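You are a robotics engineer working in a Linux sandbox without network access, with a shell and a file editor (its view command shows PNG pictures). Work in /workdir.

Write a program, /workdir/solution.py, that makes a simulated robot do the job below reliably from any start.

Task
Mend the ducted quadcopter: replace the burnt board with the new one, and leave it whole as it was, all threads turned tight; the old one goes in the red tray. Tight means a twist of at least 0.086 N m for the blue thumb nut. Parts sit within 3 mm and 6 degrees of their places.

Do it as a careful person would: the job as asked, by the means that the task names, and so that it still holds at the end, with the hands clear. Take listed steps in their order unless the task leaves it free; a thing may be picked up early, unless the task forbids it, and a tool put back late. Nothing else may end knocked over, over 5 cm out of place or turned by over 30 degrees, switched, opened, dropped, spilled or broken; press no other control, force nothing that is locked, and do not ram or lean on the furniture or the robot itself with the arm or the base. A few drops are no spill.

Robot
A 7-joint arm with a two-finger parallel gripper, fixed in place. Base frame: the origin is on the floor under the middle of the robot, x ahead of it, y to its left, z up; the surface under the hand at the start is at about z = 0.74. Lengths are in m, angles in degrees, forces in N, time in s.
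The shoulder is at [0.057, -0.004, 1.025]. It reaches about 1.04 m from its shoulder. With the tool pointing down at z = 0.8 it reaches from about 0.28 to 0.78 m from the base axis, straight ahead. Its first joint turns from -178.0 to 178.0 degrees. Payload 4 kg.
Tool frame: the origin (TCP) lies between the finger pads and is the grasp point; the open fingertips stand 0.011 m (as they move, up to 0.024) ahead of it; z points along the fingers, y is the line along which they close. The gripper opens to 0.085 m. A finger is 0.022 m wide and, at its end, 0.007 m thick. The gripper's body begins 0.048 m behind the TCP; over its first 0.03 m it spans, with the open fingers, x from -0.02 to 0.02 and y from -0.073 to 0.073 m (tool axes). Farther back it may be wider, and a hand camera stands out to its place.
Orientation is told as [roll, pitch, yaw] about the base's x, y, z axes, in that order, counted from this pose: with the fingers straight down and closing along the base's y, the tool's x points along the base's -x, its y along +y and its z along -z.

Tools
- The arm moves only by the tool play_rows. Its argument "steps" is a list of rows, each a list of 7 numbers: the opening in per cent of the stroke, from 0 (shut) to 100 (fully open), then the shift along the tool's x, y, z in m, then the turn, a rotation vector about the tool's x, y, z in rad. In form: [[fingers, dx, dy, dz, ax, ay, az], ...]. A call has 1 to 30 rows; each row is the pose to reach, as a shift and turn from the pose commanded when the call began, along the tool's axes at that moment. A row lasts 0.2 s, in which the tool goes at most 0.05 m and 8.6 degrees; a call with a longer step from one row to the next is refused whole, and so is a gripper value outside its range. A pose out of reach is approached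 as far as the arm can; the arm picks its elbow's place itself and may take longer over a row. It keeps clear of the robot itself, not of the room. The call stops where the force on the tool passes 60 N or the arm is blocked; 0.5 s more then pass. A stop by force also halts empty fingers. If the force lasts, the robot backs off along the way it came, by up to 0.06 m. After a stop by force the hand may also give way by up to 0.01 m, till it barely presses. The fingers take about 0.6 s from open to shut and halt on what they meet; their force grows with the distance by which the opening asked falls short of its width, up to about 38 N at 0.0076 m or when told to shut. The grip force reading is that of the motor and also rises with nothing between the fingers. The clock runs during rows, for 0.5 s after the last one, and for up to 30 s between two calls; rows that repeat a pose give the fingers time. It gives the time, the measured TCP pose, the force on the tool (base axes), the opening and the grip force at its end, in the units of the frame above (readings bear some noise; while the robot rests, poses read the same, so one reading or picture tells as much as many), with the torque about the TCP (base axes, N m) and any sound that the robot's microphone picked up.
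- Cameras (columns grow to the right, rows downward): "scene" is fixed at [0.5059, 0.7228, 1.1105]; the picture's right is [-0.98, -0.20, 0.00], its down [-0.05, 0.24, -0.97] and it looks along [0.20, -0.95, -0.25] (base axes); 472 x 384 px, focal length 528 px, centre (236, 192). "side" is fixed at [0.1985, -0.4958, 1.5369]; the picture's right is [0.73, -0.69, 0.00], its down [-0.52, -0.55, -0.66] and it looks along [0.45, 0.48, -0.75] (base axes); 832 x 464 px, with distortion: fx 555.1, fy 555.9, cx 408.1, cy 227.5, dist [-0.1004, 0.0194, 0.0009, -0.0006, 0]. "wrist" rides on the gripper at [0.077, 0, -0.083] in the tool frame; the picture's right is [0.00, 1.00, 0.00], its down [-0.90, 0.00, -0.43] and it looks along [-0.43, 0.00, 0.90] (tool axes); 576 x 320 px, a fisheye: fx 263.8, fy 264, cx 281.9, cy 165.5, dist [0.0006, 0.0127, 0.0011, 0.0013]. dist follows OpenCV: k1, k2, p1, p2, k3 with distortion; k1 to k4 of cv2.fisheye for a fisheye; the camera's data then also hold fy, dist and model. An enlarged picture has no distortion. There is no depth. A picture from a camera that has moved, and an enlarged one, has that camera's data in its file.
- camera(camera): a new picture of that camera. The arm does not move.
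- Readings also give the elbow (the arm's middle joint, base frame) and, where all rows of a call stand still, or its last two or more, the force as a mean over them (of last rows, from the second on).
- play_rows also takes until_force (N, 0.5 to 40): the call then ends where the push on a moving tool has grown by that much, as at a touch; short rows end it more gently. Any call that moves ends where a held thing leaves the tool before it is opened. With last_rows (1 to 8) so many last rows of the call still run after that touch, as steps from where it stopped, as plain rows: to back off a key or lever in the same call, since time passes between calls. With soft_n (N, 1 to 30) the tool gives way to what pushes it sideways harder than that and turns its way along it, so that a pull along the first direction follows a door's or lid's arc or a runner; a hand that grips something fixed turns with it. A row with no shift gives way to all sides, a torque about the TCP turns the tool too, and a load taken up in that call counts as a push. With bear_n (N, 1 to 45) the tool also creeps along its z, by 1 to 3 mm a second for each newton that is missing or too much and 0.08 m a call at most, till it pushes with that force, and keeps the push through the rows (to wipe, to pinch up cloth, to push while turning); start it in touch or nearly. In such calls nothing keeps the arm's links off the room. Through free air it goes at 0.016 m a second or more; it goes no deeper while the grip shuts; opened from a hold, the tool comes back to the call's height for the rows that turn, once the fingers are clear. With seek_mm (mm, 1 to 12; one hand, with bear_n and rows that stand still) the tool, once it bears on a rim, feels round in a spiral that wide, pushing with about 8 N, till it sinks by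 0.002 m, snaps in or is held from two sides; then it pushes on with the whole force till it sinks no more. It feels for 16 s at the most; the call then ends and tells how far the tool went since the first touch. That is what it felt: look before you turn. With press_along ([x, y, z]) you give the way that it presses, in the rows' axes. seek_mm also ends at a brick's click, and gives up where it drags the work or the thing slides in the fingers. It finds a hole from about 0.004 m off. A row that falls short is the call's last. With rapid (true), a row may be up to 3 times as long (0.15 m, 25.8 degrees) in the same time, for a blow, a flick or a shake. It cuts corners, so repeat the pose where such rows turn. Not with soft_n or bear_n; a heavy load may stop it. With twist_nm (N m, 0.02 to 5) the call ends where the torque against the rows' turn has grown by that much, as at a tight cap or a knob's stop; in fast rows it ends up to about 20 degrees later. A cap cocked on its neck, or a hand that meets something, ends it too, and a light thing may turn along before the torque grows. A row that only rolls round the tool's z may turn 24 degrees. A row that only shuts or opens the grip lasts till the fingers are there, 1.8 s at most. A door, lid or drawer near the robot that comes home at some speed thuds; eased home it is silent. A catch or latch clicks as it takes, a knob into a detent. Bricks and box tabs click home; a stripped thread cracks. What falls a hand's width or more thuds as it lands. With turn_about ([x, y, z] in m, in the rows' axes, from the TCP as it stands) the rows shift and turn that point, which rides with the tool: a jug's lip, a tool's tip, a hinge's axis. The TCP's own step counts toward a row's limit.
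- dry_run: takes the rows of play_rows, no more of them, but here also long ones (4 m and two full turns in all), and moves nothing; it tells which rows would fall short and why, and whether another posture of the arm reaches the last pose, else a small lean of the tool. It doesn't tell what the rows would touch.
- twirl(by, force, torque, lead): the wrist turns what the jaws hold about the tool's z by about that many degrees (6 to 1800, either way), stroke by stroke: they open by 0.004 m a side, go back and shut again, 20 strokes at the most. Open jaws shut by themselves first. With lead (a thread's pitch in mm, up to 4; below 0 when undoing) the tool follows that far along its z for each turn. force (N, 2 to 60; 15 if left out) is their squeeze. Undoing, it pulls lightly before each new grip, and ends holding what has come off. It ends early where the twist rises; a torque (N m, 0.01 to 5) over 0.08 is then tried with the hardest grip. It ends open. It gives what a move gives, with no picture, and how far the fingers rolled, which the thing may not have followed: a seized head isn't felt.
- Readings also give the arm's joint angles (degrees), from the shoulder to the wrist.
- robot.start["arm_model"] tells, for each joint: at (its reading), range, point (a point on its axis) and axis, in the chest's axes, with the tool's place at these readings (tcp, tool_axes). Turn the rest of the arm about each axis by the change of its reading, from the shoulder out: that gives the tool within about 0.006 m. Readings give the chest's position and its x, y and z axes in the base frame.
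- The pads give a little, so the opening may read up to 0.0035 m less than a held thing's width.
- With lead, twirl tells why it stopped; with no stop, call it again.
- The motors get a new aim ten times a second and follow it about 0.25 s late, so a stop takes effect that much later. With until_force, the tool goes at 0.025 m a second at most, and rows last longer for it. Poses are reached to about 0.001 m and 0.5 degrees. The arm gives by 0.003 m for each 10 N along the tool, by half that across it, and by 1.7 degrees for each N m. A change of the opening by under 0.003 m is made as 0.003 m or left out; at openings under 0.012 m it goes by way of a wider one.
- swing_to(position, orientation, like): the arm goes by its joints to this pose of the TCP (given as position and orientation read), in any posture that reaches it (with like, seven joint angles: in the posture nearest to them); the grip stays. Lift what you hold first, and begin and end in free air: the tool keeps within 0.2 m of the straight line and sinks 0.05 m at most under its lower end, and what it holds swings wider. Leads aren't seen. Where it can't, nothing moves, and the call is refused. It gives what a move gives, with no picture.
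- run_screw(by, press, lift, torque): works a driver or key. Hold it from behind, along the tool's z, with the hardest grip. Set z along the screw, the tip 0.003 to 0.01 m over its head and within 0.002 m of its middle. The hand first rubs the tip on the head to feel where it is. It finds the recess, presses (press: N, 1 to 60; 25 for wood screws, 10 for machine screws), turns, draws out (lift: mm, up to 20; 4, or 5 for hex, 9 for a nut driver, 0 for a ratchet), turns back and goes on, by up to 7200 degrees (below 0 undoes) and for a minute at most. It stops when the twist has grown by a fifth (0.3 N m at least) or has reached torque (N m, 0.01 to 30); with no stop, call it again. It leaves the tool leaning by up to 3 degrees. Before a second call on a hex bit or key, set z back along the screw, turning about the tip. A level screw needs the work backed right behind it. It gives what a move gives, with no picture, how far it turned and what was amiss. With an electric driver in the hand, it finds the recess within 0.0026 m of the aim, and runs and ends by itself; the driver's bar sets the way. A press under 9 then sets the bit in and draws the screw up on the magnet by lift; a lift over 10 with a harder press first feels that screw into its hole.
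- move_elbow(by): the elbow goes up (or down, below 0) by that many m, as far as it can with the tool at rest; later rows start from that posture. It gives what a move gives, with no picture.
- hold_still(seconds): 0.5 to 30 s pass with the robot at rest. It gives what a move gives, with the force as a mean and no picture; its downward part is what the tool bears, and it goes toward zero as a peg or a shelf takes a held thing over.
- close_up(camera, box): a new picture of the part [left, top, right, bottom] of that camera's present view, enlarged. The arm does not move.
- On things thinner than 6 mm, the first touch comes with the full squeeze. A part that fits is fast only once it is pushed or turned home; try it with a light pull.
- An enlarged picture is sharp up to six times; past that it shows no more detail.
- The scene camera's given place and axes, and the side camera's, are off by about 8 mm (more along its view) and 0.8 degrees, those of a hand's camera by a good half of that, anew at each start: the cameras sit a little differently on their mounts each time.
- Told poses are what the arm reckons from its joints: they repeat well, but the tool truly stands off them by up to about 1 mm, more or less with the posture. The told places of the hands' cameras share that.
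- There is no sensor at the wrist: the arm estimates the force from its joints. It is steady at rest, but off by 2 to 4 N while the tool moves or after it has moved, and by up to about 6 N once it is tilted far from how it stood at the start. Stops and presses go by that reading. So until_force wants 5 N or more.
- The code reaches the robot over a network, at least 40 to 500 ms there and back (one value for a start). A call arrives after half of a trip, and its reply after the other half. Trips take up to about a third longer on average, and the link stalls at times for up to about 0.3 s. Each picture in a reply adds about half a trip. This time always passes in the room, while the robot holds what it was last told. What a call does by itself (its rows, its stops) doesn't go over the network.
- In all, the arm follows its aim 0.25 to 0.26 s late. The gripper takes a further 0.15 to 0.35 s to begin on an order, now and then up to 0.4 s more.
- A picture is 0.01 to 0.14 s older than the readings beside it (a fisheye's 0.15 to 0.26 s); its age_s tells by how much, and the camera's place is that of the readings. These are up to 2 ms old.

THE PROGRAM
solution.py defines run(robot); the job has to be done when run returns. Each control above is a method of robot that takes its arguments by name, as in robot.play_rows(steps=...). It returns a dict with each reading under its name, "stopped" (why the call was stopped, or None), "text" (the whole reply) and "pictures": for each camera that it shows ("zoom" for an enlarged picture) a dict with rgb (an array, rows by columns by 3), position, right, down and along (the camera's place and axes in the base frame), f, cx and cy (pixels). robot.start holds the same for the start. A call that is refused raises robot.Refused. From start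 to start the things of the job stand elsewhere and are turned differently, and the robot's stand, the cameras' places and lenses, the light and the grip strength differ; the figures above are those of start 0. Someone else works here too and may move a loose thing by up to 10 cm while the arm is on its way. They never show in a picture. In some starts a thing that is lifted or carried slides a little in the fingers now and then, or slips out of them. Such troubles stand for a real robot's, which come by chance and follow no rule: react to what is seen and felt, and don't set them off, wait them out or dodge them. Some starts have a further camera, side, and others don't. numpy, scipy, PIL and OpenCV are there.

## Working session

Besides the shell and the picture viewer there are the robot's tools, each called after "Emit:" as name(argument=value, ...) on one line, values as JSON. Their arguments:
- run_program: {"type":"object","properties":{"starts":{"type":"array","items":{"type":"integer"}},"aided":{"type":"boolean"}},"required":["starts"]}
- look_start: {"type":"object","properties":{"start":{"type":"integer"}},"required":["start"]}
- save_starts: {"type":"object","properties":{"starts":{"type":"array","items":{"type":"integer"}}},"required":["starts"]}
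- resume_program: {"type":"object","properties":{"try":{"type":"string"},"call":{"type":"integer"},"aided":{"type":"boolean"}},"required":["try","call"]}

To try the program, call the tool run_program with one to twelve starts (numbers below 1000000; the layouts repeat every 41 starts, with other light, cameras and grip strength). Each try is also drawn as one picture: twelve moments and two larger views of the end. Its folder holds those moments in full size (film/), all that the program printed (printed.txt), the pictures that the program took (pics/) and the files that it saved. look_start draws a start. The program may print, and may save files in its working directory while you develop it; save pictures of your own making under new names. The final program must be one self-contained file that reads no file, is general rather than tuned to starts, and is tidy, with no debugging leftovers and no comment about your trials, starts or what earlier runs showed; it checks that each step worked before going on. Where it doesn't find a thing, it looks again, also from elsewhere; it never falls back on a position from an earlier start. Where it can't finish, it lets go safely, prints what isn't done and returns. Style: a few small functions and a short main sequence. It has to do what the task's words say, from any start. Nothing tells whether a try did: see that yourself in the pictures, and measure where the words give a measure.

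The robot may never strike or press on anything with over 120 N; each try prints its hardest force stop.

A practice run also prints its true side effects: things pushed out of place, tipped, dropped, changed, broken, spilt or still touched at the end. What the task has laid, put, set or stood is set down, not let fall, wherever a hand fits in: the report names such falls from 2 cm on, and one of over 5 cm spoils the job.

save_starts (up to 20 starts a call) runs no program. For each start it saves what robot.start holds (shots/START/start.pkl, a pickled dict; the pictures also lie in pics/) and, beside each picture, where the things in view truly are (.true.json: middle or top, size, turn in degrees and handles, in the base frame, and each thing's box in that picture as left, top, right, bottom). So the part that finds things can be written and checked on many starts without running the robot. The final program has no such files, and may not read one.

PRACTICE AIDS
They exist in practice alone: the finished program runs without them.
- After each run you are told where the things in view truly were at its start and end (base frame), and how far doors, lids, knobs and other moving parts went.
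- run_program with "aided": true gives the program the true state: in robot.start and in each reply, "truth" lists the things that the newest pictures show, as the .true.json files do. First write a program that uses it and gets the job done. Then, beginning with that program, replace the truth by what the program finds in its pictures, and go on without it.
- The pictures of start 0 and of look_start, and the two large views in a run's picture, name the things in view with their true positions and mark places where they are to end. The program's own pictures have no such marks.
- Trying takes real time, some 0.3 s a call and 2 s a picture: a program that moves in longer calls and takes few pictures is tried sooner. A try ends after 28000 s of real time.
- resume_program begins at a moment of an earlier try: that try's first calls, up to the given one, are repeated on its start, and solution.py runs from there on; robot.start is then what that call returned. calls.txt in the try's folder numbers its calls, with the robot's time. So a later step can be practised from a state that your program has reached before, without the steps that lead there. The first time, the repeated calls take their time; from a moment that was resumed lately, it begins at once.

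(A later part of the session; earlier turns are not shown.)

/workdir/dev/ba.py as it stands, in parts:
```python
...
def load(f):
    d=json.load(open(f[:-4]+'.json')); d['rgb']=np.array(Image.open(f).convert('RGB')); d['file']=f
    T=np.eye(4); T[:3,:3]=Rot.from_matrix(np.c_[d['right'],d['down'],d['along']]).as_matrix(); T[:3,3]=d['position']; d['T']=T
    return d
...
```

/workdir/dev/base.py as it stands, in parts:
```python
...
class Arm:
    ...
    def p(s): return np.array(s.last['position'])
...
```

View /tmp/a.png

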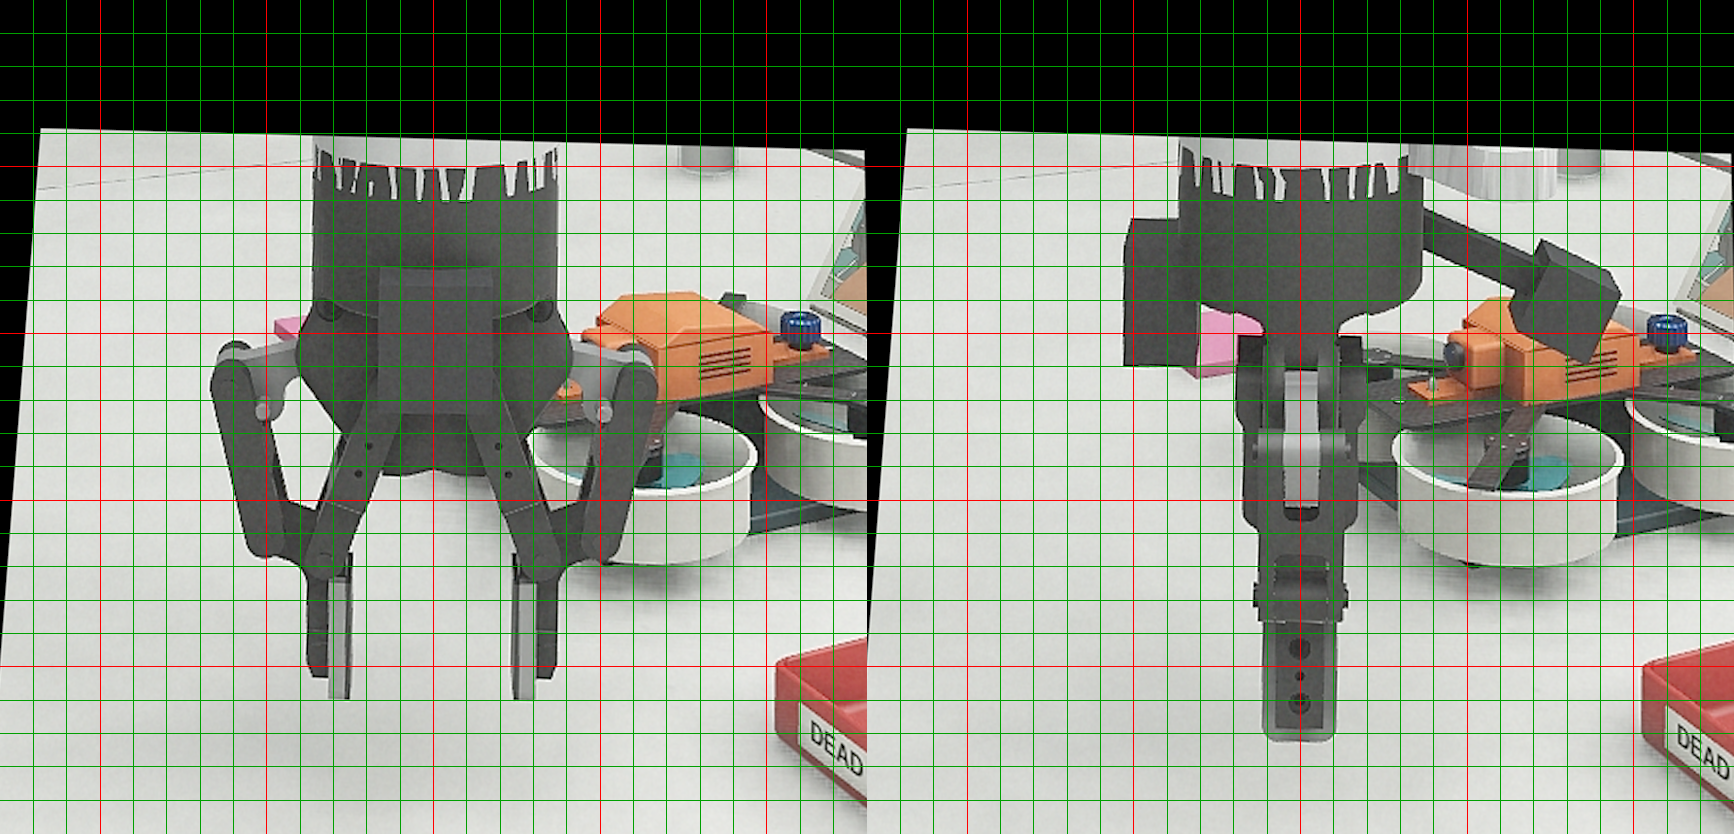

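View /workdir/runs/008_start6/film.png

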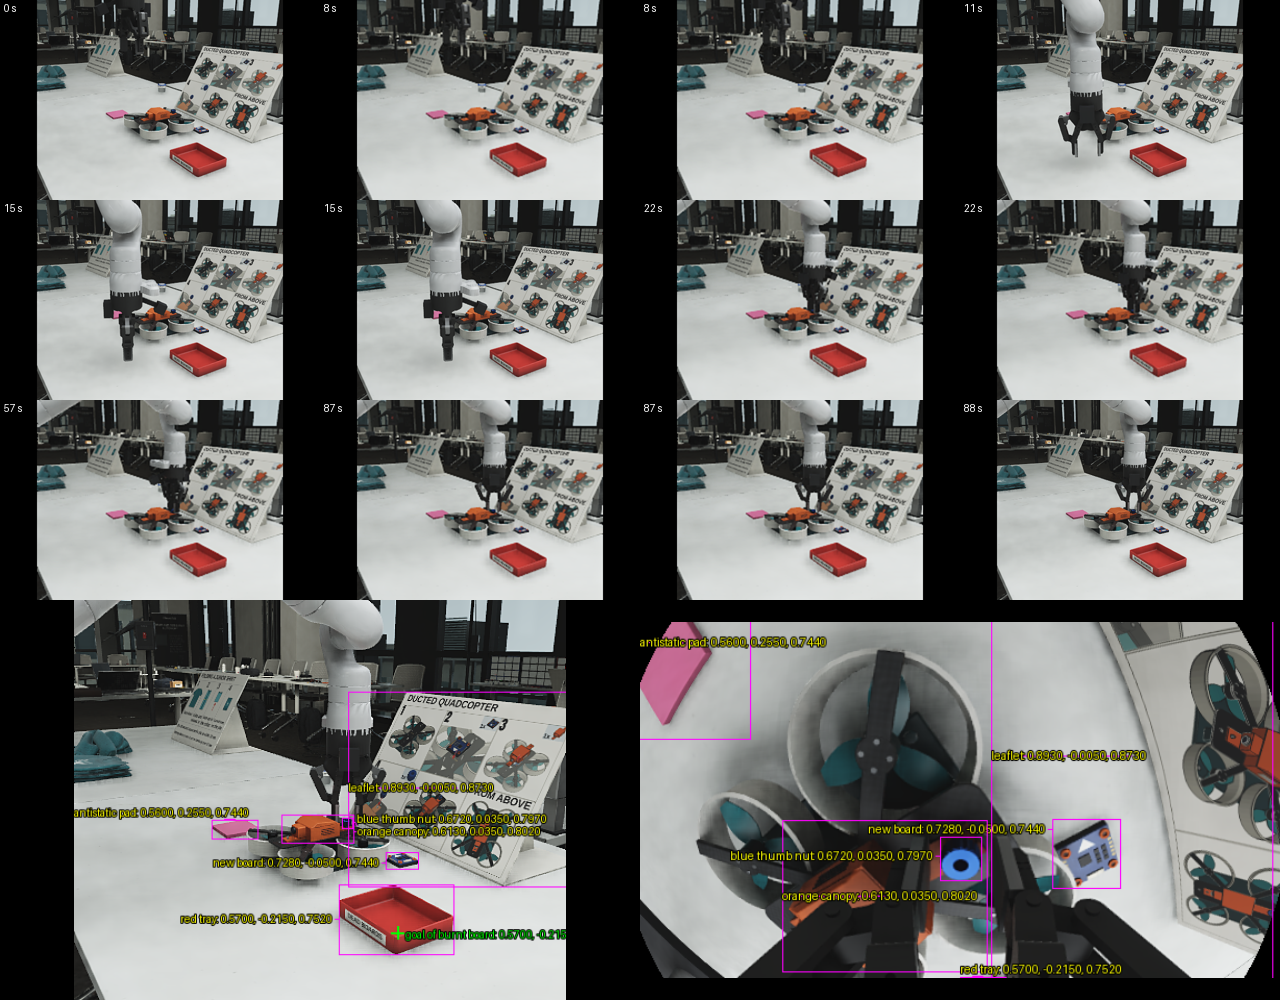

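```bash
cd /workdir; ls; ls dev runs; cat dev/base.py; cat dev/geo.py
```

```text
dev
pics
runs
shots
solution.py
start0
dev:
ba.py
ba2.py
base.py
cal0.pkl
cal1.pkl
cal2.pkl
chk.py
e1.py
e2.py
e3.py
e4.py
e5.py
geo.py
mont.py

runs:
003_start0
004_start0
005_start0
006_start0
007_start0
008_start6
import numpy as np, cv2, pickle, json
from scipy.spatial.transform import Rotation as Rot
np.set_printoptions(precision=4, suppress=True, linewidth=150)
R0 = np.diag([-1., 1., -1.])
def rot_of(rpy): return Rot.from_euler('xyz', rpy, degrees=True).as_matrix() @ R0
def rpy_of(R): return Rot.from_matrix(R @ R0).as_euler('xyz', degrees=True)
CAM = dict(position=np.array([0.077,0,-0.083]), right=np.array([0,1.,0]), down=np.array([-0.9022,0,-0.4314]), along=np.array([-0.4314,0,0.9022]), f=264,fy=264,cx=282,cy=165.5,dist=[0,0.0127,0,0],model='fisheye')
class Arm:
    def __init__(s, robot):
        s.r = robot; s.last = robot.start; s.grip = min(100, robot.start['grip_width']/0.085*100); s.sync(); s.n = 0
    def sync(s): s.cp, s.cR = s.p, s.R
    @property
    def p(s): return np.array(s.last['position'])
    @property
    def R(s): return rot_of(s.last['orientation'])
    def call(s, name, **k):
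        r = getattr(s.r, name)(**k)
        if 'position' in r: s.last = r
        for c, pic in r.get('pictures', {}).items():
            s.n += 1
            pickle.dump(dict(pic, tcp=s.p, R=s.R, name=c, width=s.last['grip_width'], truth=r.get('truth')), open(f'p{s.n:03d}.pkl', 'wb'))
        if name in ('twirl', 'swing_to') or r.get('stopped'): s.sync()
        return r
    def move(s, p=None, R=None, grip=None, step=0.04, ang=8, hold=0, **k):
        p = s.cp if p is None else np.array(p, float); R = s.cR if R is None else R
        if grip is not None: s.grip = grip
        while True:
            d = s.cR.T @ (p - s.cp); w = Rot.from_matrix(s.cR.T @ R).as_rotvec()
            n = int(max(1, np.ceil(np.linalg.norm(d)/step), np.ceil(np.degrees(np.linalg.norm(w))/ang)))
            rows = [[float(s.grip), *map(float, d*(i+1)/n), *map(float, w*(i+1)/n)] for i in range(n)]
            rows += [rows[-1]]*hold
            rows = rows[:30]; e = np.array(rows[-1])
            s.cp, s.cR = s.cp + s.cR @ e[1:4], s.cR @ Rot.from_rotvec(e[4:]).as_matrix()
            r = s.call('play_rows', steps=rows, **k)
            if n <= 30 or r['stopped']: return r
def show(tag, r):
    print(tag, 't', r.get('clock'), 'p', r.get('position'), 'o', r.get('orientation'), 'F', r.get('force'), 'T', r.get('wrist_torque'), 'w', r.get('grip_width'), r.get('gripper_force'), 'stop', r.get('stopped'))
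    known = ('clock','position','orientation','force','wrist_torque','grip_width','gripper_force','joint','elbow','chest')
    for l in r['text'].split('\n'):
        if not l.startswith(known): print('    >', l)
def fish_project(pic, P):
    P = np.atleast_2d(P) - pic['position']
    x, y, z = P @ pic['right'], P @ pic['down'], P @ pic['along']
    if pic.get('model') == 'fisheye':
        r = np.hypot(x, y) + 1e-12; th = np.arctan2(r, z); k = pic['dist']
        td = th*(1+k[0]*th**2+k[1]*th**4+k[2]*th**6+k[3]*th**8)
        return np.c_[pic['cx']+pic['f']*td*x/r, pic['cy']+pic['fy']*td*y/r]
    return np.c_[pic['cx']+pic['f']*x/z, pic['cy']+pic.get('fy', pic['f'])*y/z]
def zoom_at(arm, P, half, halfv=None):
    u, v = fish_project(CAM, arm.R.T @ (np.array(P) - arm.p))[0]; hv = halfv or half
    box = [int(max(0,u-half)), int(max(0,v-hv)), int(min(576,u+half)), int(min(320,v+hv))]
    return arm.call('close_up', camera='wrist', box=box)
def truth(r):
    return {t['name']: t for t in r.get('truth', [])}
def tr(r):
    for t in r.get('truth', []):
        if 'centre' in t and t['name'] not in ('leaflet','antistatic pad','red tray','sealed screw pot'): print('     T', t['name'], t['centre'], t['yaw'], t['tilt'], t['size'], t['foot_top_z'])
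import sys; sys.path.insert(0,'dev')
from ba import *
import ba
from scipy.ndimage import map_coordinates
LIGHT,WARM=0,1
def ring(x,y,z,r,ch,sign,n=16):
    a=(np.arange(n)+.5)*2*np.pi/n
    return np.c_[x+r*np.cos(a),y+r*np.sin(a),np.full(n,z),sign*np.cos(a),sign*np.sin(a),np.full(n,ch)]
def line(a,b,z,ch,n=8):
    a,b=np.array(a,float),np.array(b,float); t=((np.arange(n)+1)/(n+1))[:,None]; d=(b-a)/np.linalg.norm(b-a)
    return np.c_[a+t*(b-a),np.full(n,z),np.tile([d[1],-d[0]],(n,1)),np.full(n,ch)]
def chain(pts,z,ch,n=8): return np.vstack([line(a,b,z,ch,n) for a,b in zip(pts,pts[1:])])
def chans(v):
    f=cv2.GaussianBlur(v['rgb'].astype(np.float32)/255,(0,0),1.0)
    return np.stack([f.min(2),f[...,0]-f[...,2]])
def world(m,T): return m[:,:3]/1000@T[:3,:3].T+T[:3,3]
def find(v,m,T,D,reach):
    P=world(m,T); N=np.c_[m[:,3:5],np.zeros(len(m))]@T[:3,:3].T; Tn=np.cross(T[:3,2],N)
    uv=proj(v,P,D); t=proj(v,P+1e-4*Tn,D)-uv; o=proj(v,P+1e-4*N,D)-uv
    n=np.c_[t[:,1],-t[:,0]]; n/=np.linalg.norm(n,axis=1)[:,None]; n*=np.sign((n*o).sum(1))[:,None]
    s=np.linalg.norm(P-v['T'][:3,3],axis=1)/v['f']; k=max(2,int(reach/s.mean())); st=np.arange(-k-1,k+2)
    q=uv[:,None]+st[None,:,None]*n[:,None]
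    pr=map_coordinates(v['ch'],[np.broadcast_to(m[:,5:6],q.shape[:2]),q[...,1],q[...,0]],order=1,cval=np.nan)
    g=np.nan_to_num(pr[:,:-2]-pr[:,2:]); i=g[:,1:-1].argmax(1)+1; r=np.arange(len(m)); a,b,c=g[r,i-1],g[r,i],g[r,i+1]
    ok=(b>0.03)&(b>=a)&(b>=c); off=i-k+0.5*(a-c)/np.minimum(a-2*b+c,-1e-6)
    return ok,uv+off[:,None]*n,n,s
def draw(v,m,T,D,name,reach=0.0005):
    im=cv2.resize(v['rgb'],None,fx=2,fy=2); uv=proj(v,world(m,T),D); ok,q,n,s=find(v,m,T,D,reach)
    for p,o in zip(uv,ok): cv2.circle(im,tuple(int(x) for x in (p+.25)*2),2,(0,255,0) if o else (255,0,255),-1)
    Image.fromarray(im).save(name)
P0=dict(scx=74,scz=1.2,scr=2.7,mx=56.5,md=4.5,mz=0.5,mr=1.5,pin=-58,pinz=8,pinr=1.0,stud=62,studz=12,studr=1.1,bz=12,br=0.75,
 ftip=-37,fbase=-24.5,fw=6.3,
 gz=8,gro=4,gri=2,tz=6,btip=-18.5,bbase=-9,bw=7,bh=20,
 tabz=3,tabw=9,tabf=-65,tabr=71,nz=17,nro=8.6,nri=3.3)
def frame(p): return np.vstack([ring(s*p['scx'],0,p['scz'],p['scr'],LIGHT,1) for s in(-1,1)]+[ring(a*p['mx']+c*p['md'],b*p['mx']+d*p['md'],p['mz'],p['mr'],LIGHT,1,8) for a in(-1,1) for b in(-1,1) for c in(-1,1) for d in(-1,1)])
def tri(t,b,w,z): return chain([(t,0),(b,-w),(b,w),(t,0)],z,LIGHT)
def bare(p): return np.vstack([ring(p['pin'],0,p['pinz'],p['pinr'],LIGHT,1,8),ring(p['stud'],0,p['studz'],p['studr'],LIGHT,1,8),tri(p['ftip'],p['fbase'],p['fw'],0)]+[ring(a*15.25,b*15.25,p['bz'],p['br'],LIGHT,1,8) for a in(-1,1) for b in(-1,1)])
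def board(p):
    h=p['bh']
    return np.vstack([ring(a*15.25,b*15.25,p['gz'],r,WARM,s) for a in(-1,1) for b in(-1,1) for r,s in((p['gro'],1),(p['gri'],-1))]+[tri(p['btip'],p['bbase'],p['bw'],p['tz']),chain([(h,h),(h,-h),(-h,-h),(-h,h),(h,h)],p['tz'],WARM)])
def canopy(p):
    w=p['tabw']
    return np.vstack([chain([(-48,w),(p['tabf'],w),(p['tabf'],-w),(-48,-w)],p['tabz'],WARM),chain([(32,-w),(p['tabr'],-w),(p['tabr'],w),(32,w)],p['tabz'],WARM)])
def nut(p): return np.vstack([ring(0,0,p['nz'],p['nro'],WARM,-1,40),ring(0,0,p['nz'],p['nri'],WARM,1,24)])
if __name__=='__main__':
    A=[load(f) for f in sorted(glob.glob('runs/007_start0/pics/*zoom.png'))[-21:-1]]
    B=[load('runs/005_start0/pics/%03d_zoom.png'%i) for i in (75,76,78,79,82,83)]
    Cc=[load('runs/003_start0/pics/%03d_zoom.png'%i) for i in (13,14,15,18,19,21)]
    for v in A+B+Cc: v['ch']=chans(v)
    keys=list(P0); D,_=pickle.load(open('dev/cal1.pkl','rb')); D[2]-=0.0008
    x=np.r_[D[:3]*1000,D[3:]*100,0,-.35,0,np.zeros(9),[P0[k] for k in keys]]
    def unpack(x):
        p=dict(zip(keys,x[18:])); D=se3(np.r_[x[:3]/1000,x[3:6]/100]); F=se3([.66+x[6]/1e3,-.065+x[7]/1e3,.787,0,0,x[8]/100])
        sub=lambda y:F@se3([y[0]/1e3,y[1]/1e3,0,0,0,y[2]/100])
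        jobs=[(v,frame(p),F) for v in A+B+Cc]+[(v,bare(p),F) for v in A+B]+[(v,board(p),sub(x[9:12])) for v in B]+[(v,canopy(p),sub(x[12:15])) for v in Cc]+[(v,nut(p),sub([62+x[15],x[16],0])) for v in Cc]
        return p,D,jobs
    for reach in (0.0018,0.0012,0.0008,0.0005,0.0004):
        p,D,jobs=unpack(x); fs=[find(v,m,T,D,reach) for v,m,T in jobs]; x0=x.copy()
        def res(x):
            p,D,jobs=unpack(x)
            return np.concatenate([(((proj(v,world(m,T),D)-q)*n).sum(1)*s*1000)[ok] for (v,m,T),(ok,q,n,s) in zip(jobs,fs)]+[(x-x0)*0.05])
        r=least_squares(res,x,loss='cauchy',f_scale=0.2,max_nfev=15); x=r.x
        print(len(r.fun),np.median(abs(r.fun)),x[:18])
    p,D,jobs=unpack(x); print({k:round(float(v),2) for k,v in p.items()})
    pickle.dump((p,D,jobs[0][2]),open('dev/cal2.pkl','wb'))
    F=jobs[0][2]
    draw(B[1],np.vstack([board(p),bare(p)]),F,D,'/tmp/d1.png'); draw(Cc[3],np.vstack([canopy(p),frame(p)]),F,D,'/tmp/d2.png'); draw(Cc[5],nut(p),jobs[-1][2],D,'/tmp/d3.png'); draw(B[2],np.vstack([frame(p),bare(p)]),F,D,'/tmp/d4.png')
```

```bash
cd /workdir; cat dev/ba.py; cat dev/chk.py; cat dev/e5.py; cat dev/mont.py; ls shots/0 shots/0/pics; cat shots/0/pics/*wrist.true.json | head -100
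```

```text
import numpy as np, cv2, json, glob, pickle
from PIL import Image
from scipy.spatial.transform import Rotation as Rot
from scipy.optimize import least_squares
np.set_printoptions(precision=2, suppress=True, linewidth=150)
def load(f):
    d=json.load(open(f[:-4]+'.json')); d['rgb']=np.array(Image.open(f).convert('RGB')); d['file']=f
    T=np.eye(4); T[:3,:3]=Rot.from_matrix(np.c_[d['right'],d['down'],d['along']]).as_matrix(); T[:3,3]=d['position']; d['T']=T
    return d
def se3(x):
    T=np.eye(4); T[:3,:3]=Rot.from_rotvec(x[3:6]).as_matrix(); T[:3,3]=x[:3]; return T
def proj(d,P,D):
    T=d['T']@D; Q=(np.atleast_2d(P)-T[:3,3])@T[:3,:3]
    return np.c_[d['cx']+d['f']*Q[:,0]/Q[:,2], d['cy']+d.get('fy',d['f'])*Q[:,1]/Q[:,2]]
def rect(d,D,C,z,half,res=0.0001):
    hx,hy=half
    xs=np.arange(-hx,hx,res); ys=np.arange(-hy,hy,res); X,Y=np.meshgrid(xs,ys,indexing='ij')
    uv=proj(d,np.c_[X.ravel()+C[0],Y.ravel()+C[1],np.full(X.size,z)],D).reshape(*X.shape,2).astype(np.float32)
    return cv2.remap(d['rgb'],uv[...,0],uv[...,1],cv2.INTER_LINEAR)
def blobs(d):
    g=d['rgb'].min(2).astype(np.float32); g=cv2.GaussianBlur(g,(0,0),0.7)
    n,l,st,c=cv2.connectedComponentsWithStats((g>135).astype(np.uint8))
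    return np.array([c[i] for i in range(1,n) if 4<st[i,4]<4000 and st[i,4]>0.6*st[i,2]*st[i,3] and 0.5<st[i,2]/st[i,3]<2 and st[i,0]>0 and st[i,1]>0 and st[i,0]+st[i,2]<g.shape[1] and st[i,1]+st[i,3]<g.shape[0]])
if __name__=='__main__':
    C=np.array([0.66,-0.065,0.787])
    fs=sorted(glob.glob('runs/007_start0/pics/*zoom.png'))[-21:-1]
    V=[load(f) for f in fs]; B=[blobs(v) for v in V]
    pts=[[-.074,0,.001],[.074,0,.001],[-.054,0,.009],[.062,0,.015]]+[[a*.01525,b*.01525,.013] for a in (-1,1) for b in (-1,1)]
    pts=np.array(pts); D=np.zeros(6)
    for it,thr in enumerate((0.007,0.005,0.003,0.002,0.001)):
        obs=[]
        for i,v in enumerate(V):
            if not len(B[i]): continue
            uv=proj(v,pts+C,se3(D))
            for j in range(len(pts)):
                e=np.linalg.norm(B[i]-uv[j],axis=1); k=e.argmin(); s=np.linalg.norm(pts[j]+C-v['T'][:3,3])/v['f']
                if e[k]*s<thr: obs.append((i,j,B[i][k],s))
        def res(x):
            P=x[6:].reshape(-1,3)
            return np.r_[np.concatenate([(proj(V[i],P[j]+C,se3(x[:6]))[0]-u)*s*1000 for i,j,u,s in obs]), (P-pts).ravel()*10]
        r=least_squares(res,np.r_[D,pts.ravel()],loss='soft_l1',f_scale=0.3,x_scale=0.001)
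        D=r.x[:6]; pts=r.x[6:].reshape(-1,3); print(len(obs),np.median(abs(r.fun[:2*len(obs)])),D[:3]*1000,np.degrees(D[3:]))
    print(pts*1000)
    for i in range(len(V)):
        e=[r.fun[2*k:2*k+2] for k,o in enumerate(obs) if o[0]==i]
        if e: print(i,len(e),np.mean(e,0),np.std(e,0))
    pickle.dump((D,pts),open('dev/cal0.pkl','wb'))
import sys; sys.path.insert(0,'dev')
from geo import *
p,D,F=pickle.load(open('dev/cal2.pkl','rb'))
for k in ('scx','mx','md','pin','stud','ftip','fbase'): p[k]*=1.005
m=np.vstack([frame(p),bare(p)])
for f in [f'runs/007_start0/p{i:03d}.pkl' for i in (1,2,5,9,13,17,21)]+[f'runs/005_start0/p{i:03d}.pkl' for i in (11,13,15)]:
    v=pickle.load(open(f,'rb')); T=np.eye(4); T[:3,:3]=Rot.from_matrix(np.c_[v['right'],v['down'],v['along']]).as_matrix(); T[:3,3]=v['position']; v['T']=T; v['ch']=chans(v)
    G=F.copy()
    for reach in (0.001,0.0006,0.0005):
        ok,q,n,s=find(v,m,G,D,reach)
        r=least_squares(lambda x:(((proj(v,world(m,G@se3(x*[.001,.001,.001,.01,.01,.01])),D)-q)*n).sum(1)*s*1000)[ok],np.zeros(6),loss='cauchy',f_scale=0.1)
        G=G@se3(r.x*[.001,.001,.001,.01,.01,.01])
    e=(v['position']-v['tcp'])-v['R']@np.array([.077,-.0003,-.083])
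    d=(G[:3,3]-F[:3,3])*1000
    print(f[5:],ok.sum(),'res %.3f'%np.median(abs(r.fun)),'by cam',d,np.degrees(Rot.from_matrix(G[:3,:3]).as_rotvec()),' cam-tcp',e*1000,'by tcp',d-e*1000)
def run(robot):
    a = Arm(robot)
    r = a.call('swing_to', position=[0.5,0.0,1.05], orientation=[0,0,180], like=[0,25,0,80,0,75,0]); show('swing', r); print(r['joint angles'], r['elbow'])
    sc = robot.start['pictures']['scene']
    p = np.array([0.40,-0.15,0.80]); d = p - sc['position']; b = np.degrees(np.arctan2(d[1], d[0]))
    for yaw, g in ((b+180, 58), (b+90, 58)):
        r = a.move(p, rot_of([0,0,yaw]), grip=g, hold=3); show('pose', r); print(r['joint angles'])
        u, v = fish_project(sc, p+[0,0,0.05])[0]
        a.call('close_up', camera='scene', box=[int(max(0,u-100)), int(max(0,v-85)), int(min(sc['rgb'].shape[1],u+100)), int(min(sc['rgb'].shape[0],v+85))])
        a.call('camera', camera='scene')
    a.move([0.4,-0.15,0.87], rot_of([0,0,180]))
    r = a.move([0.672,0.035,0.87], rot_of([0,0,180]), grip=35); print(r['joint angles'])
    r = a.move([0.672,0.035,0.818], step=0.005, until_force=8); show('at', r)
    r = a.call('twirl', by=-360, lead=-0.8, force=20); show('twirl', r); print(r['joint angles'])
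    r = a.call('twirl', by=720, lead=0.8, force=20, torque=0.12); show('twirl', r); print(r['joint angles'])
    r = zoom_at(a, [0.672,0.035,0.8], 60); tr(r)
import sys, numpy as np
from PIL import Image, ImageDraw
def mont(files, out, cols=3, size=576):
    ims=[]
    for f in files:
        im=Image.open(f).convert('RGB'); s=size/max(im.size); im=im.resize((int(im.size[0]*s),int(im.size[1]*s)),Image.LANCZOS)
        ImageDraw.Draw(im).text((4,4),'/'.join(f.split('/')[-3:]).replace('/pics',''),fill=(0,255,0)); ims.append(im)
    h=max(i.size[1] for i in ims); rows=(len(ims)+cols-1)//cols
    g=Image.new('RGB',(cols*size,rows*h))
    for k,i in enumerate(ims): g.paste(i,((k%cols)*size,(k//cols)*h))
    g.save(out)
if __name__=='__main__':
    mont(sys.argv[4:], sys.argv[1], int(sys.argv[2]), int(sys.argv[3]))
shots/0:
pics
start.pkl

shots/0/pics:
000_scene.json
000_scene.png
000_scene.true.json
000_side.json
000_side.png
000_side.true.json
000_wrist.json
000_wrist.png
000_wrist.true.json
{"time_s": 0.0, "things": [{"name": "new board", "centre": [0.686, 0.071, 0.744], "size": [0.04, 0.04, 0.009], "yaw": 150.0, "tilt": 0, "foot_top_z": [0.74, 0.749], "box": [287, 216, 318, 242]}, {"name": "orange canopy", "centre": [0.663, -0.065, 0.802], "size": [0.051, 0.136, 0.03], "yaw": -90.0, "tilt": 0, "foot_top_z": [0.787, 0.817], "box": [199, 199, 239, 264]}, {"name": "blue thumb nut", "centre": [0.722, -0.065, 0.797], "size": [0.018, 0.018, 0.014], "yaw": -90.0, "tilt": 0, "foot_top_z": [0.79, 0.804], "box": [218, 258, 229, 269]}, {"name": "red tray", "top": [0.62, -0.315, 0.743], "size": [0.108, 0.088], "yaw": -90.0}, {"name": "antistatic pad", "centre": [0.61, 0.155, 0.744], "size": [0.075, 0.075, 0.008], "yaw": -90.0, "tilt": 0, "foot_top_z": [0.74, 0.748], "box": [329, 173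, 378, 213]}]}
```

View /workdir/start0/pics/000_side.png

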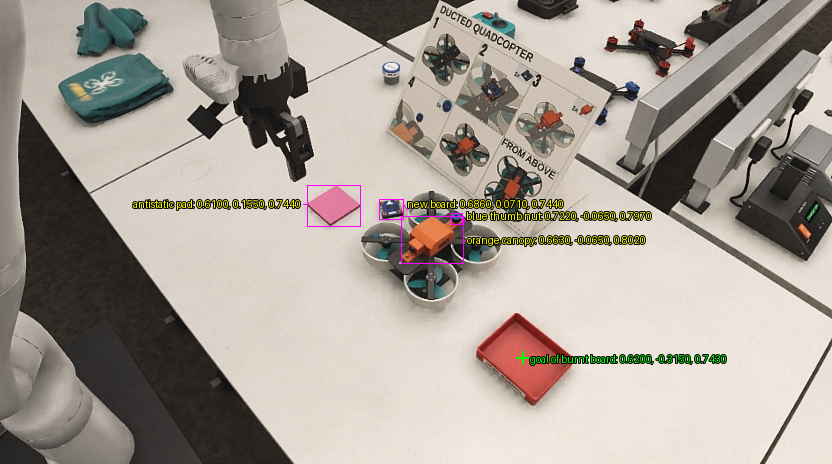

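```bash
cd /workdir; python3 dev/mont.py /tmp/m.png 3 520 runs/003_start0/pics/013_zoom.png runs/003_start0/pics/018_zoom.png runs/003_start0/pics/021_zoom.png runs/005_start0/pics/075_zoom.png runs/005_start0/pics/079_zoom.png runs/005_start0/pics/083_zoom.png; ls runs/005_start0/pics | grep png | tr '\n' ' '; cat runs/005_start0/calls.txt | head -80
```

```text
045_zoom.png 048_zoom.png 052_zoom.png 055_zoom.png 058_zoom.png 062_wrist.png 064_wrist.png 065_zoom.png 066_zoom.png 073_zoom.png 075_zoom.png 076_zoom.png 078_zoom.png 079_zoom.png 082_zoom.png 083_zoom.png 084_zoom.png 1 2.7 s play_rows
2 6.4 s play_rows
3 7.6 s hold_still
4 9.1 s play_rows
5 12.3 s play_rows
6 13.5 s hold_still
7 15.0 s play_rows
8 17.6 s play_rows
9 18.9 s hold_still
10 20.4 s play_rows
11 22.9 s play_rows
12 24.2 s hold_still
13 25.7 s play_rows
14 28.1 s play_rows
15 29.4 s hold_still
16 30.9 s play_rows
17 33.1 s play_rows
18 34.4 s hold_still
19 35.7 s play_rows
20 37.9 s play_rows
21 39.2 s play_rows
22 40.4 s play_rows
23 42.1 s play_rows
24 42.3 s close_up
25 44.3 s play_rows
26 44.8 s close_up
27 115.2 s twirl
28 115.4 s close_up
29 186.0 s twirl
30 186.2 s close_up
31 255.6 s twirl
32 274.2 s twirl
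33 274.4 s close_up
34 276.6 s play_rows
35 277.7 s play_rows
36 277.9 s close_up
37 280.2 s play_rows
38 281.5 s play_rows
39 283.5 s play_rows
40 283.7 s close_up
41 285.9 s play_rows
42 287.3 s play_rows
43 287.5 s close_up
44 290.6 s play_rows
45 290.8 s close_up
46 292.1 s play_rows
47 294.8 s play_rows
48 297.2 s play_rows
49 297.4 s camera
50 303.1 s play_rows
51 303.4 s camera
52 303.7 s close_up
53 304.0 s close_up
54 307.0 s play_rows
55 308.9 s play_rows
56 311.3 s play_rows
57 313.3 s play_rows
58 314.6 s play_rows
59 314.8 s close_up
60 317.7 s play_rows
61 317.9 s close_up
62 318.2 s close_up
63 321.8 s play_rows
64 322.1 s close_up
65 322.4 s close_up
66 327.3 s play_rows
67 327.6 s close_up
68 327.9 s close_up
69 328.2 s close_up
```

View /tmp/m.png

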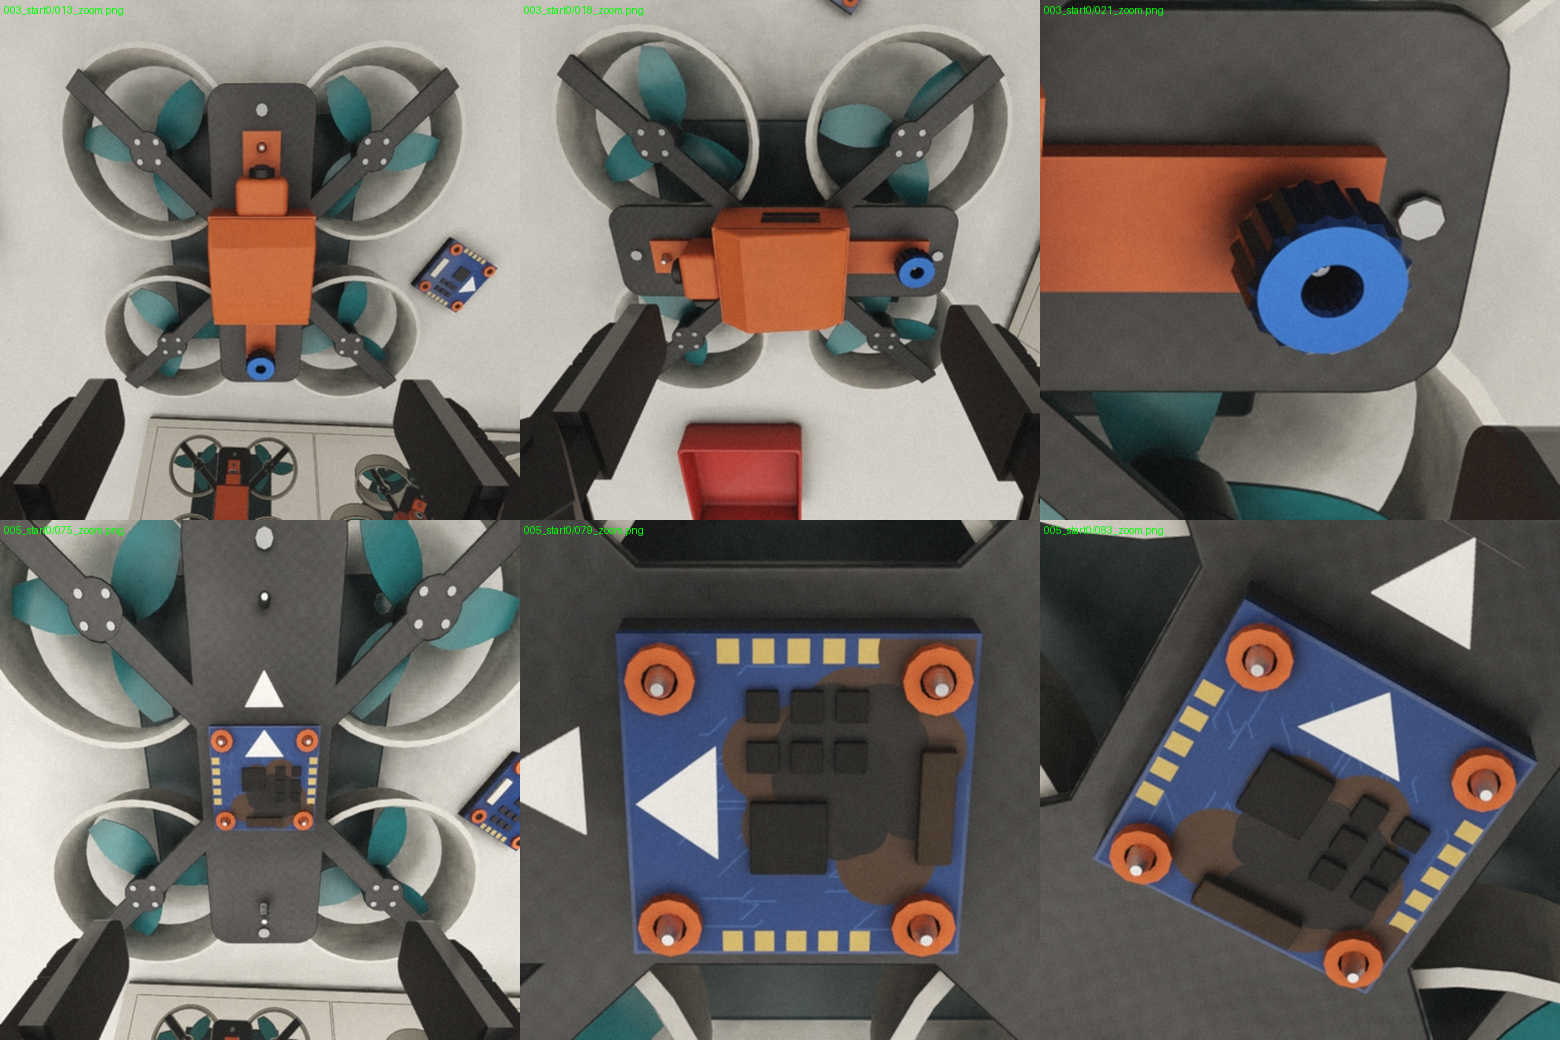

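```bash
cd /workdir; python3 dev/mont.py /tmp/m.png 4 480 runs/005_start0/pics/0{45,48,52,55,58,65,66,73}_zoom.png runs/005_start0/pics/06{2,4}_wrist.png  $(ls runs/007_start0/pics/*zoom.png | head -2); python3 - <<'E'
import pickle,json,numpy as np
for i in range(30):
    s=pickle.load(open(f'shots/{i}/start.pkl','rb'))
    th={}
    import glob
    for f in glob.glob(f'shots/{i}/pics/*.true.json'):
        for t in json.load(open(f))['things']: th[t['name']]=t
    c=th.get('orange canopy',{}).get('centre',[0,0,0]); p=s['position']
    print(i,p,s['orientation'],round(np.degrees(np.arctan2(p[1],p[0]))),round(np.degrees(np.arctan2(c[1],c[0]))),s['joint angles'],list(s['pictures']),s['chest position'])
E
```

```text
0 [0.4586, 0.037, 1.0416] [0.0, 0.0, 0.0] 5 -6 [-38.3, 24.6, -63.7, 90.6, 22.4, 78.8, 152.3] ['scene', 'wrist', 'side'] [-0.0002, 0.0001, 1.0249]
1 [0.4894, -0.0184, 1.0617] [-0.1, 0.0, 0.0] -2 3 [-46.1, 47.5, -96.0, 82.2, 48.1, 99.7, 137.8] ['scene', 'wrist', 'side'] [-0.0001, -0.0002, 1.0248]
2 [0.3911, -0.242, 1.1093] [0.1, 0.0, 0.1] -32 3 [-19.1, 13.4, 22.9, 80.2, -5.2, 87.5, -138.2] ['scene', 'wrist', 'side'] [0.0, 0.0, 1.0249]
3 [0.5122, 0.1616, 1.0058] [0.0, 0.1, 0.0] 18 -11 [-7.2, 32.0, -45.0, 80.3, 22.6, 77.0, 141.5] ['scene', 'wrist', 'side'] [0.0, 0.0001, 1.0249]
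4 [0.3037, 0.3893, 1.0021] [0.0, 0.0, 0.0] 52 21 [54.9, 22.8, -4.2, 86.1, 1.7, 71.2, 120.7] ['scene', 'wrist', 'side'] [0.0, -0.0001, 1.0249]
5 [0.3521, -0.2563, 1.0859] [0.0, 0.0, 0.1] -36 -1 [-32.6, 10.4, 10.9, 87.6, -2.0, 82.1, -136.3] ['scene', 'wrist', 'side'] [-0.0, -0.0001, 1.0249]
6 [0.475, -0.0316, 1.0294] [0.0, -0.1, 0.0] -4 3 [125.1, -48.0, 82.0, 92.6, 47.6, 94.1, 137.6] ['scene', 'wrist', 'side'] [0.0001, -0.0002, 1.0249]
7 [0.5083, -0.1918, 1.0521] [0.0, 0.0, 0.0] -21 3 [-2.5, 26.6, 34.5, 74.3, -14.8, 83.5, -144.2] ['scene', 'wrist', 'side'] [0.0, -0.0001, 1.0247]
8 [0.4302, -0.1714, 1.0944] [0.0, 0.0, 0.0] -22 -5 [2.4, 14.1, 36.5, 83.5, -8.3, 85.0, -146.1] ['scene', 'wrist', 'side'] [0.0001, -0.0001, 1.0247]
9 [0.4595, -0.0273, 1.089] [-0.1, -0.1, 0.1] -3 -10 [-135.3, -38.3, -83.2, 83.4, -38.6, 99.3, -133.4] ['scene', 'wrist', 'side'] [0.0001, 0.0001, 1.0248]
10 [0.5002, -0.1617, 1.0396] [-0.1, -0.1, 0.0] -18 7 [7.0, 25.7, 43.1, 80.5, -17.5, 80.5, -143.9] ['scene', 'wrist', 'side'] [0.0001, 0.0001, 1.0248]
11 [0.359, -0.2829, 1.0572] [0.0, 0.0, 0.0] -38 -6 [-36.8, 14.2, 9.0, 88.0, -2.3, 78.0, -134.1] ['scene', 'wrist', 'side'] [-0.0, 0.0002, 1.0248]
12 [0.4582, -0.0389, 1.1047] [0.0, 0.0, 0.0] -5 -5 [122.7, -42.6, 77.4, 83.8, 42.7, 103.1, 142.2] ['scene', 'wrist', 'side'] [0.0002, -0.0001, 1.0248]
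13 [0.4475, -0.1072, 1.0581] [0.0, -0.1, 0.1] -13 -6 [4.3, 13.3, 25.6, 90.1, -5.8, 77.9, -158.0] ['scene', 'wrist', 'side'] [-0.0002, -0.0001, 1.0249]
14 [0.4251, -0.3375, 1.0771] [0.0, 0.0, 0.0] -38 7 [-33.5, 26.0, 16.2, 67.7, -7.1, 87.3, -131.5] ['scene', 'wrist', 'side'] [-0.0001, 0.0002, 1.0248]
15 [0.5079, -0.1927, 1.0373] [0.0, 0.0, 0.0] -21 -1 [-1.8, 27.2, 35.4, 76.5, -15.5, 81.1, -143.4] ['scene', 'wrist', 'side'] [0.0, 0.0001, 1.0248]
16 [0.3926, 0.1915, 1.0899] [0.0, -0.1, -0.1] 26 7 [0.9, 12.8, -36.7, 86.6, 7.7, 83.1, 142.1] ['scene', 'wrist', 'side'] [-0.0, 0.0, 1.0247]
17 [0.4504, -0.0914, 1.082] [0.0, 0.0, 0.0] -11 -6 [0.6, 12.3, 17.9, 86.2, -3.8, 82.1, -162.6] ['scene', 'wrist', 'side'] [-0.0, -0.0001, 1.0248]
18 [0.4579, -0.0424, 1.0686] [0.0, 0.0, -0.1] -5 -6 [121.0, -43.3, 80.1, 89.6, 42.9, 97.0, 141.9] ['scene', 'wrist', 'side'] [-0.0001, 0.0, 1.0249]
19 [0.4746, -0.2861, 1.0067] [0.0, 0.0, 0.0] -31 3 [-17.9, 29.5, 28.2, 77.0, -13.8, 76.8, -133.9] ['scene', 'wrist', 'side'] [0.0001, -0.0003, 1.0248]
20 [-0.1185, -0.4441, 1.0044] [0.0, 0.1, -0.1] -105 -69 [-110.5, 24.9, 2.4, 82.1, -1.0, 72.9, -67.1] ['scene', 'wrist', 'side'] [-0.0001, 0.0002, 1.0249]
21 [0.4696, -0.2735, 1.064] [0.0, 0.0, 0.0] -30 -1 [-15.8, 26.5, 30.5, 71.4, -13.1, 85.4, -135.3] ['scene', 'wrist', 'side'] [0.0002, 0.0001, 1.0249]
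22 [0.4301, -0.3318, 1.0595] [0.0, 0.0, 0.0] -38 -1 [-32.3, 26.1, 16.4, 70.7, -7.2, 84.1, -132.3] ['scene', 'wrist', 'side'] [-0.0, 0.0001, 1.0248]
23 [0.4538, -0.0746, 1.0466] [0.0, 0.0, 0.0] -9 -1 [13.1, 13.9, 30.9, 92.1, -7.3, 76.0, -161.2] ['scene', 'wrist', 'side'] [-0.0001, -0.0001, 1.0246]
24 [0.4686, -0.275, 1.0099] [0.0, 0.0, 0.0] -30 -1 [-16.7, 27.8, 28.1, 79.2, -13.1, 76.2, -134.8] ['scene', 'wrist', 'side'] [0.0, 0.0002, 1.0247]
25 [0.4441, 0.2688, 1.0646] [0.0, 0.0, 0.0] 31 -1 [25.7, 22.8, -14.2, 75.2, 5.5, 82.7, 140.5] ['scene', 'wrist', 'side'] [0.0, 0.0001, 1.0249]
26 [0.3364, -0.3135, 1.1085] [0.0, 0.0, 0.0] -43 3 [-28.8, 14.7, 27.2, 79.1, -6.7, 87.7, -124.4] ['scene', 'wrist', 'side'] [-0.0, -0.0, 1.0249]
27 [0.4854, -0.2452, 1.0194] [-0.1, 0.0, 0.0] -27 -6 [-7.8, 28.4, 36.5, 78.5, -16.7, 78.5, -135.7] ['scene', 'wrist', 'side'] [0.0001, -0.0001, 1.025]
28 [0.4336, 0.1677, 1.1071] [0.0, -0.1, 0.0] 21 -1 [-3.6, 16.8, -38.6, 79.1, 10.4, 87.6, 145.8] ['scene', 'wrist', 'side'] [0.0, -0.0, 1.0248]
29 [0.3856, 0.2502, 1.1106] [0.1, -0.1, 0.0] 33 -1 [37.6, 13.2, 0.3, 79.5, -0.1, 87.2, 142.8] ['scene', 'wrist', 'side'] [-0.0001, -0.0001, 1.0248]
```

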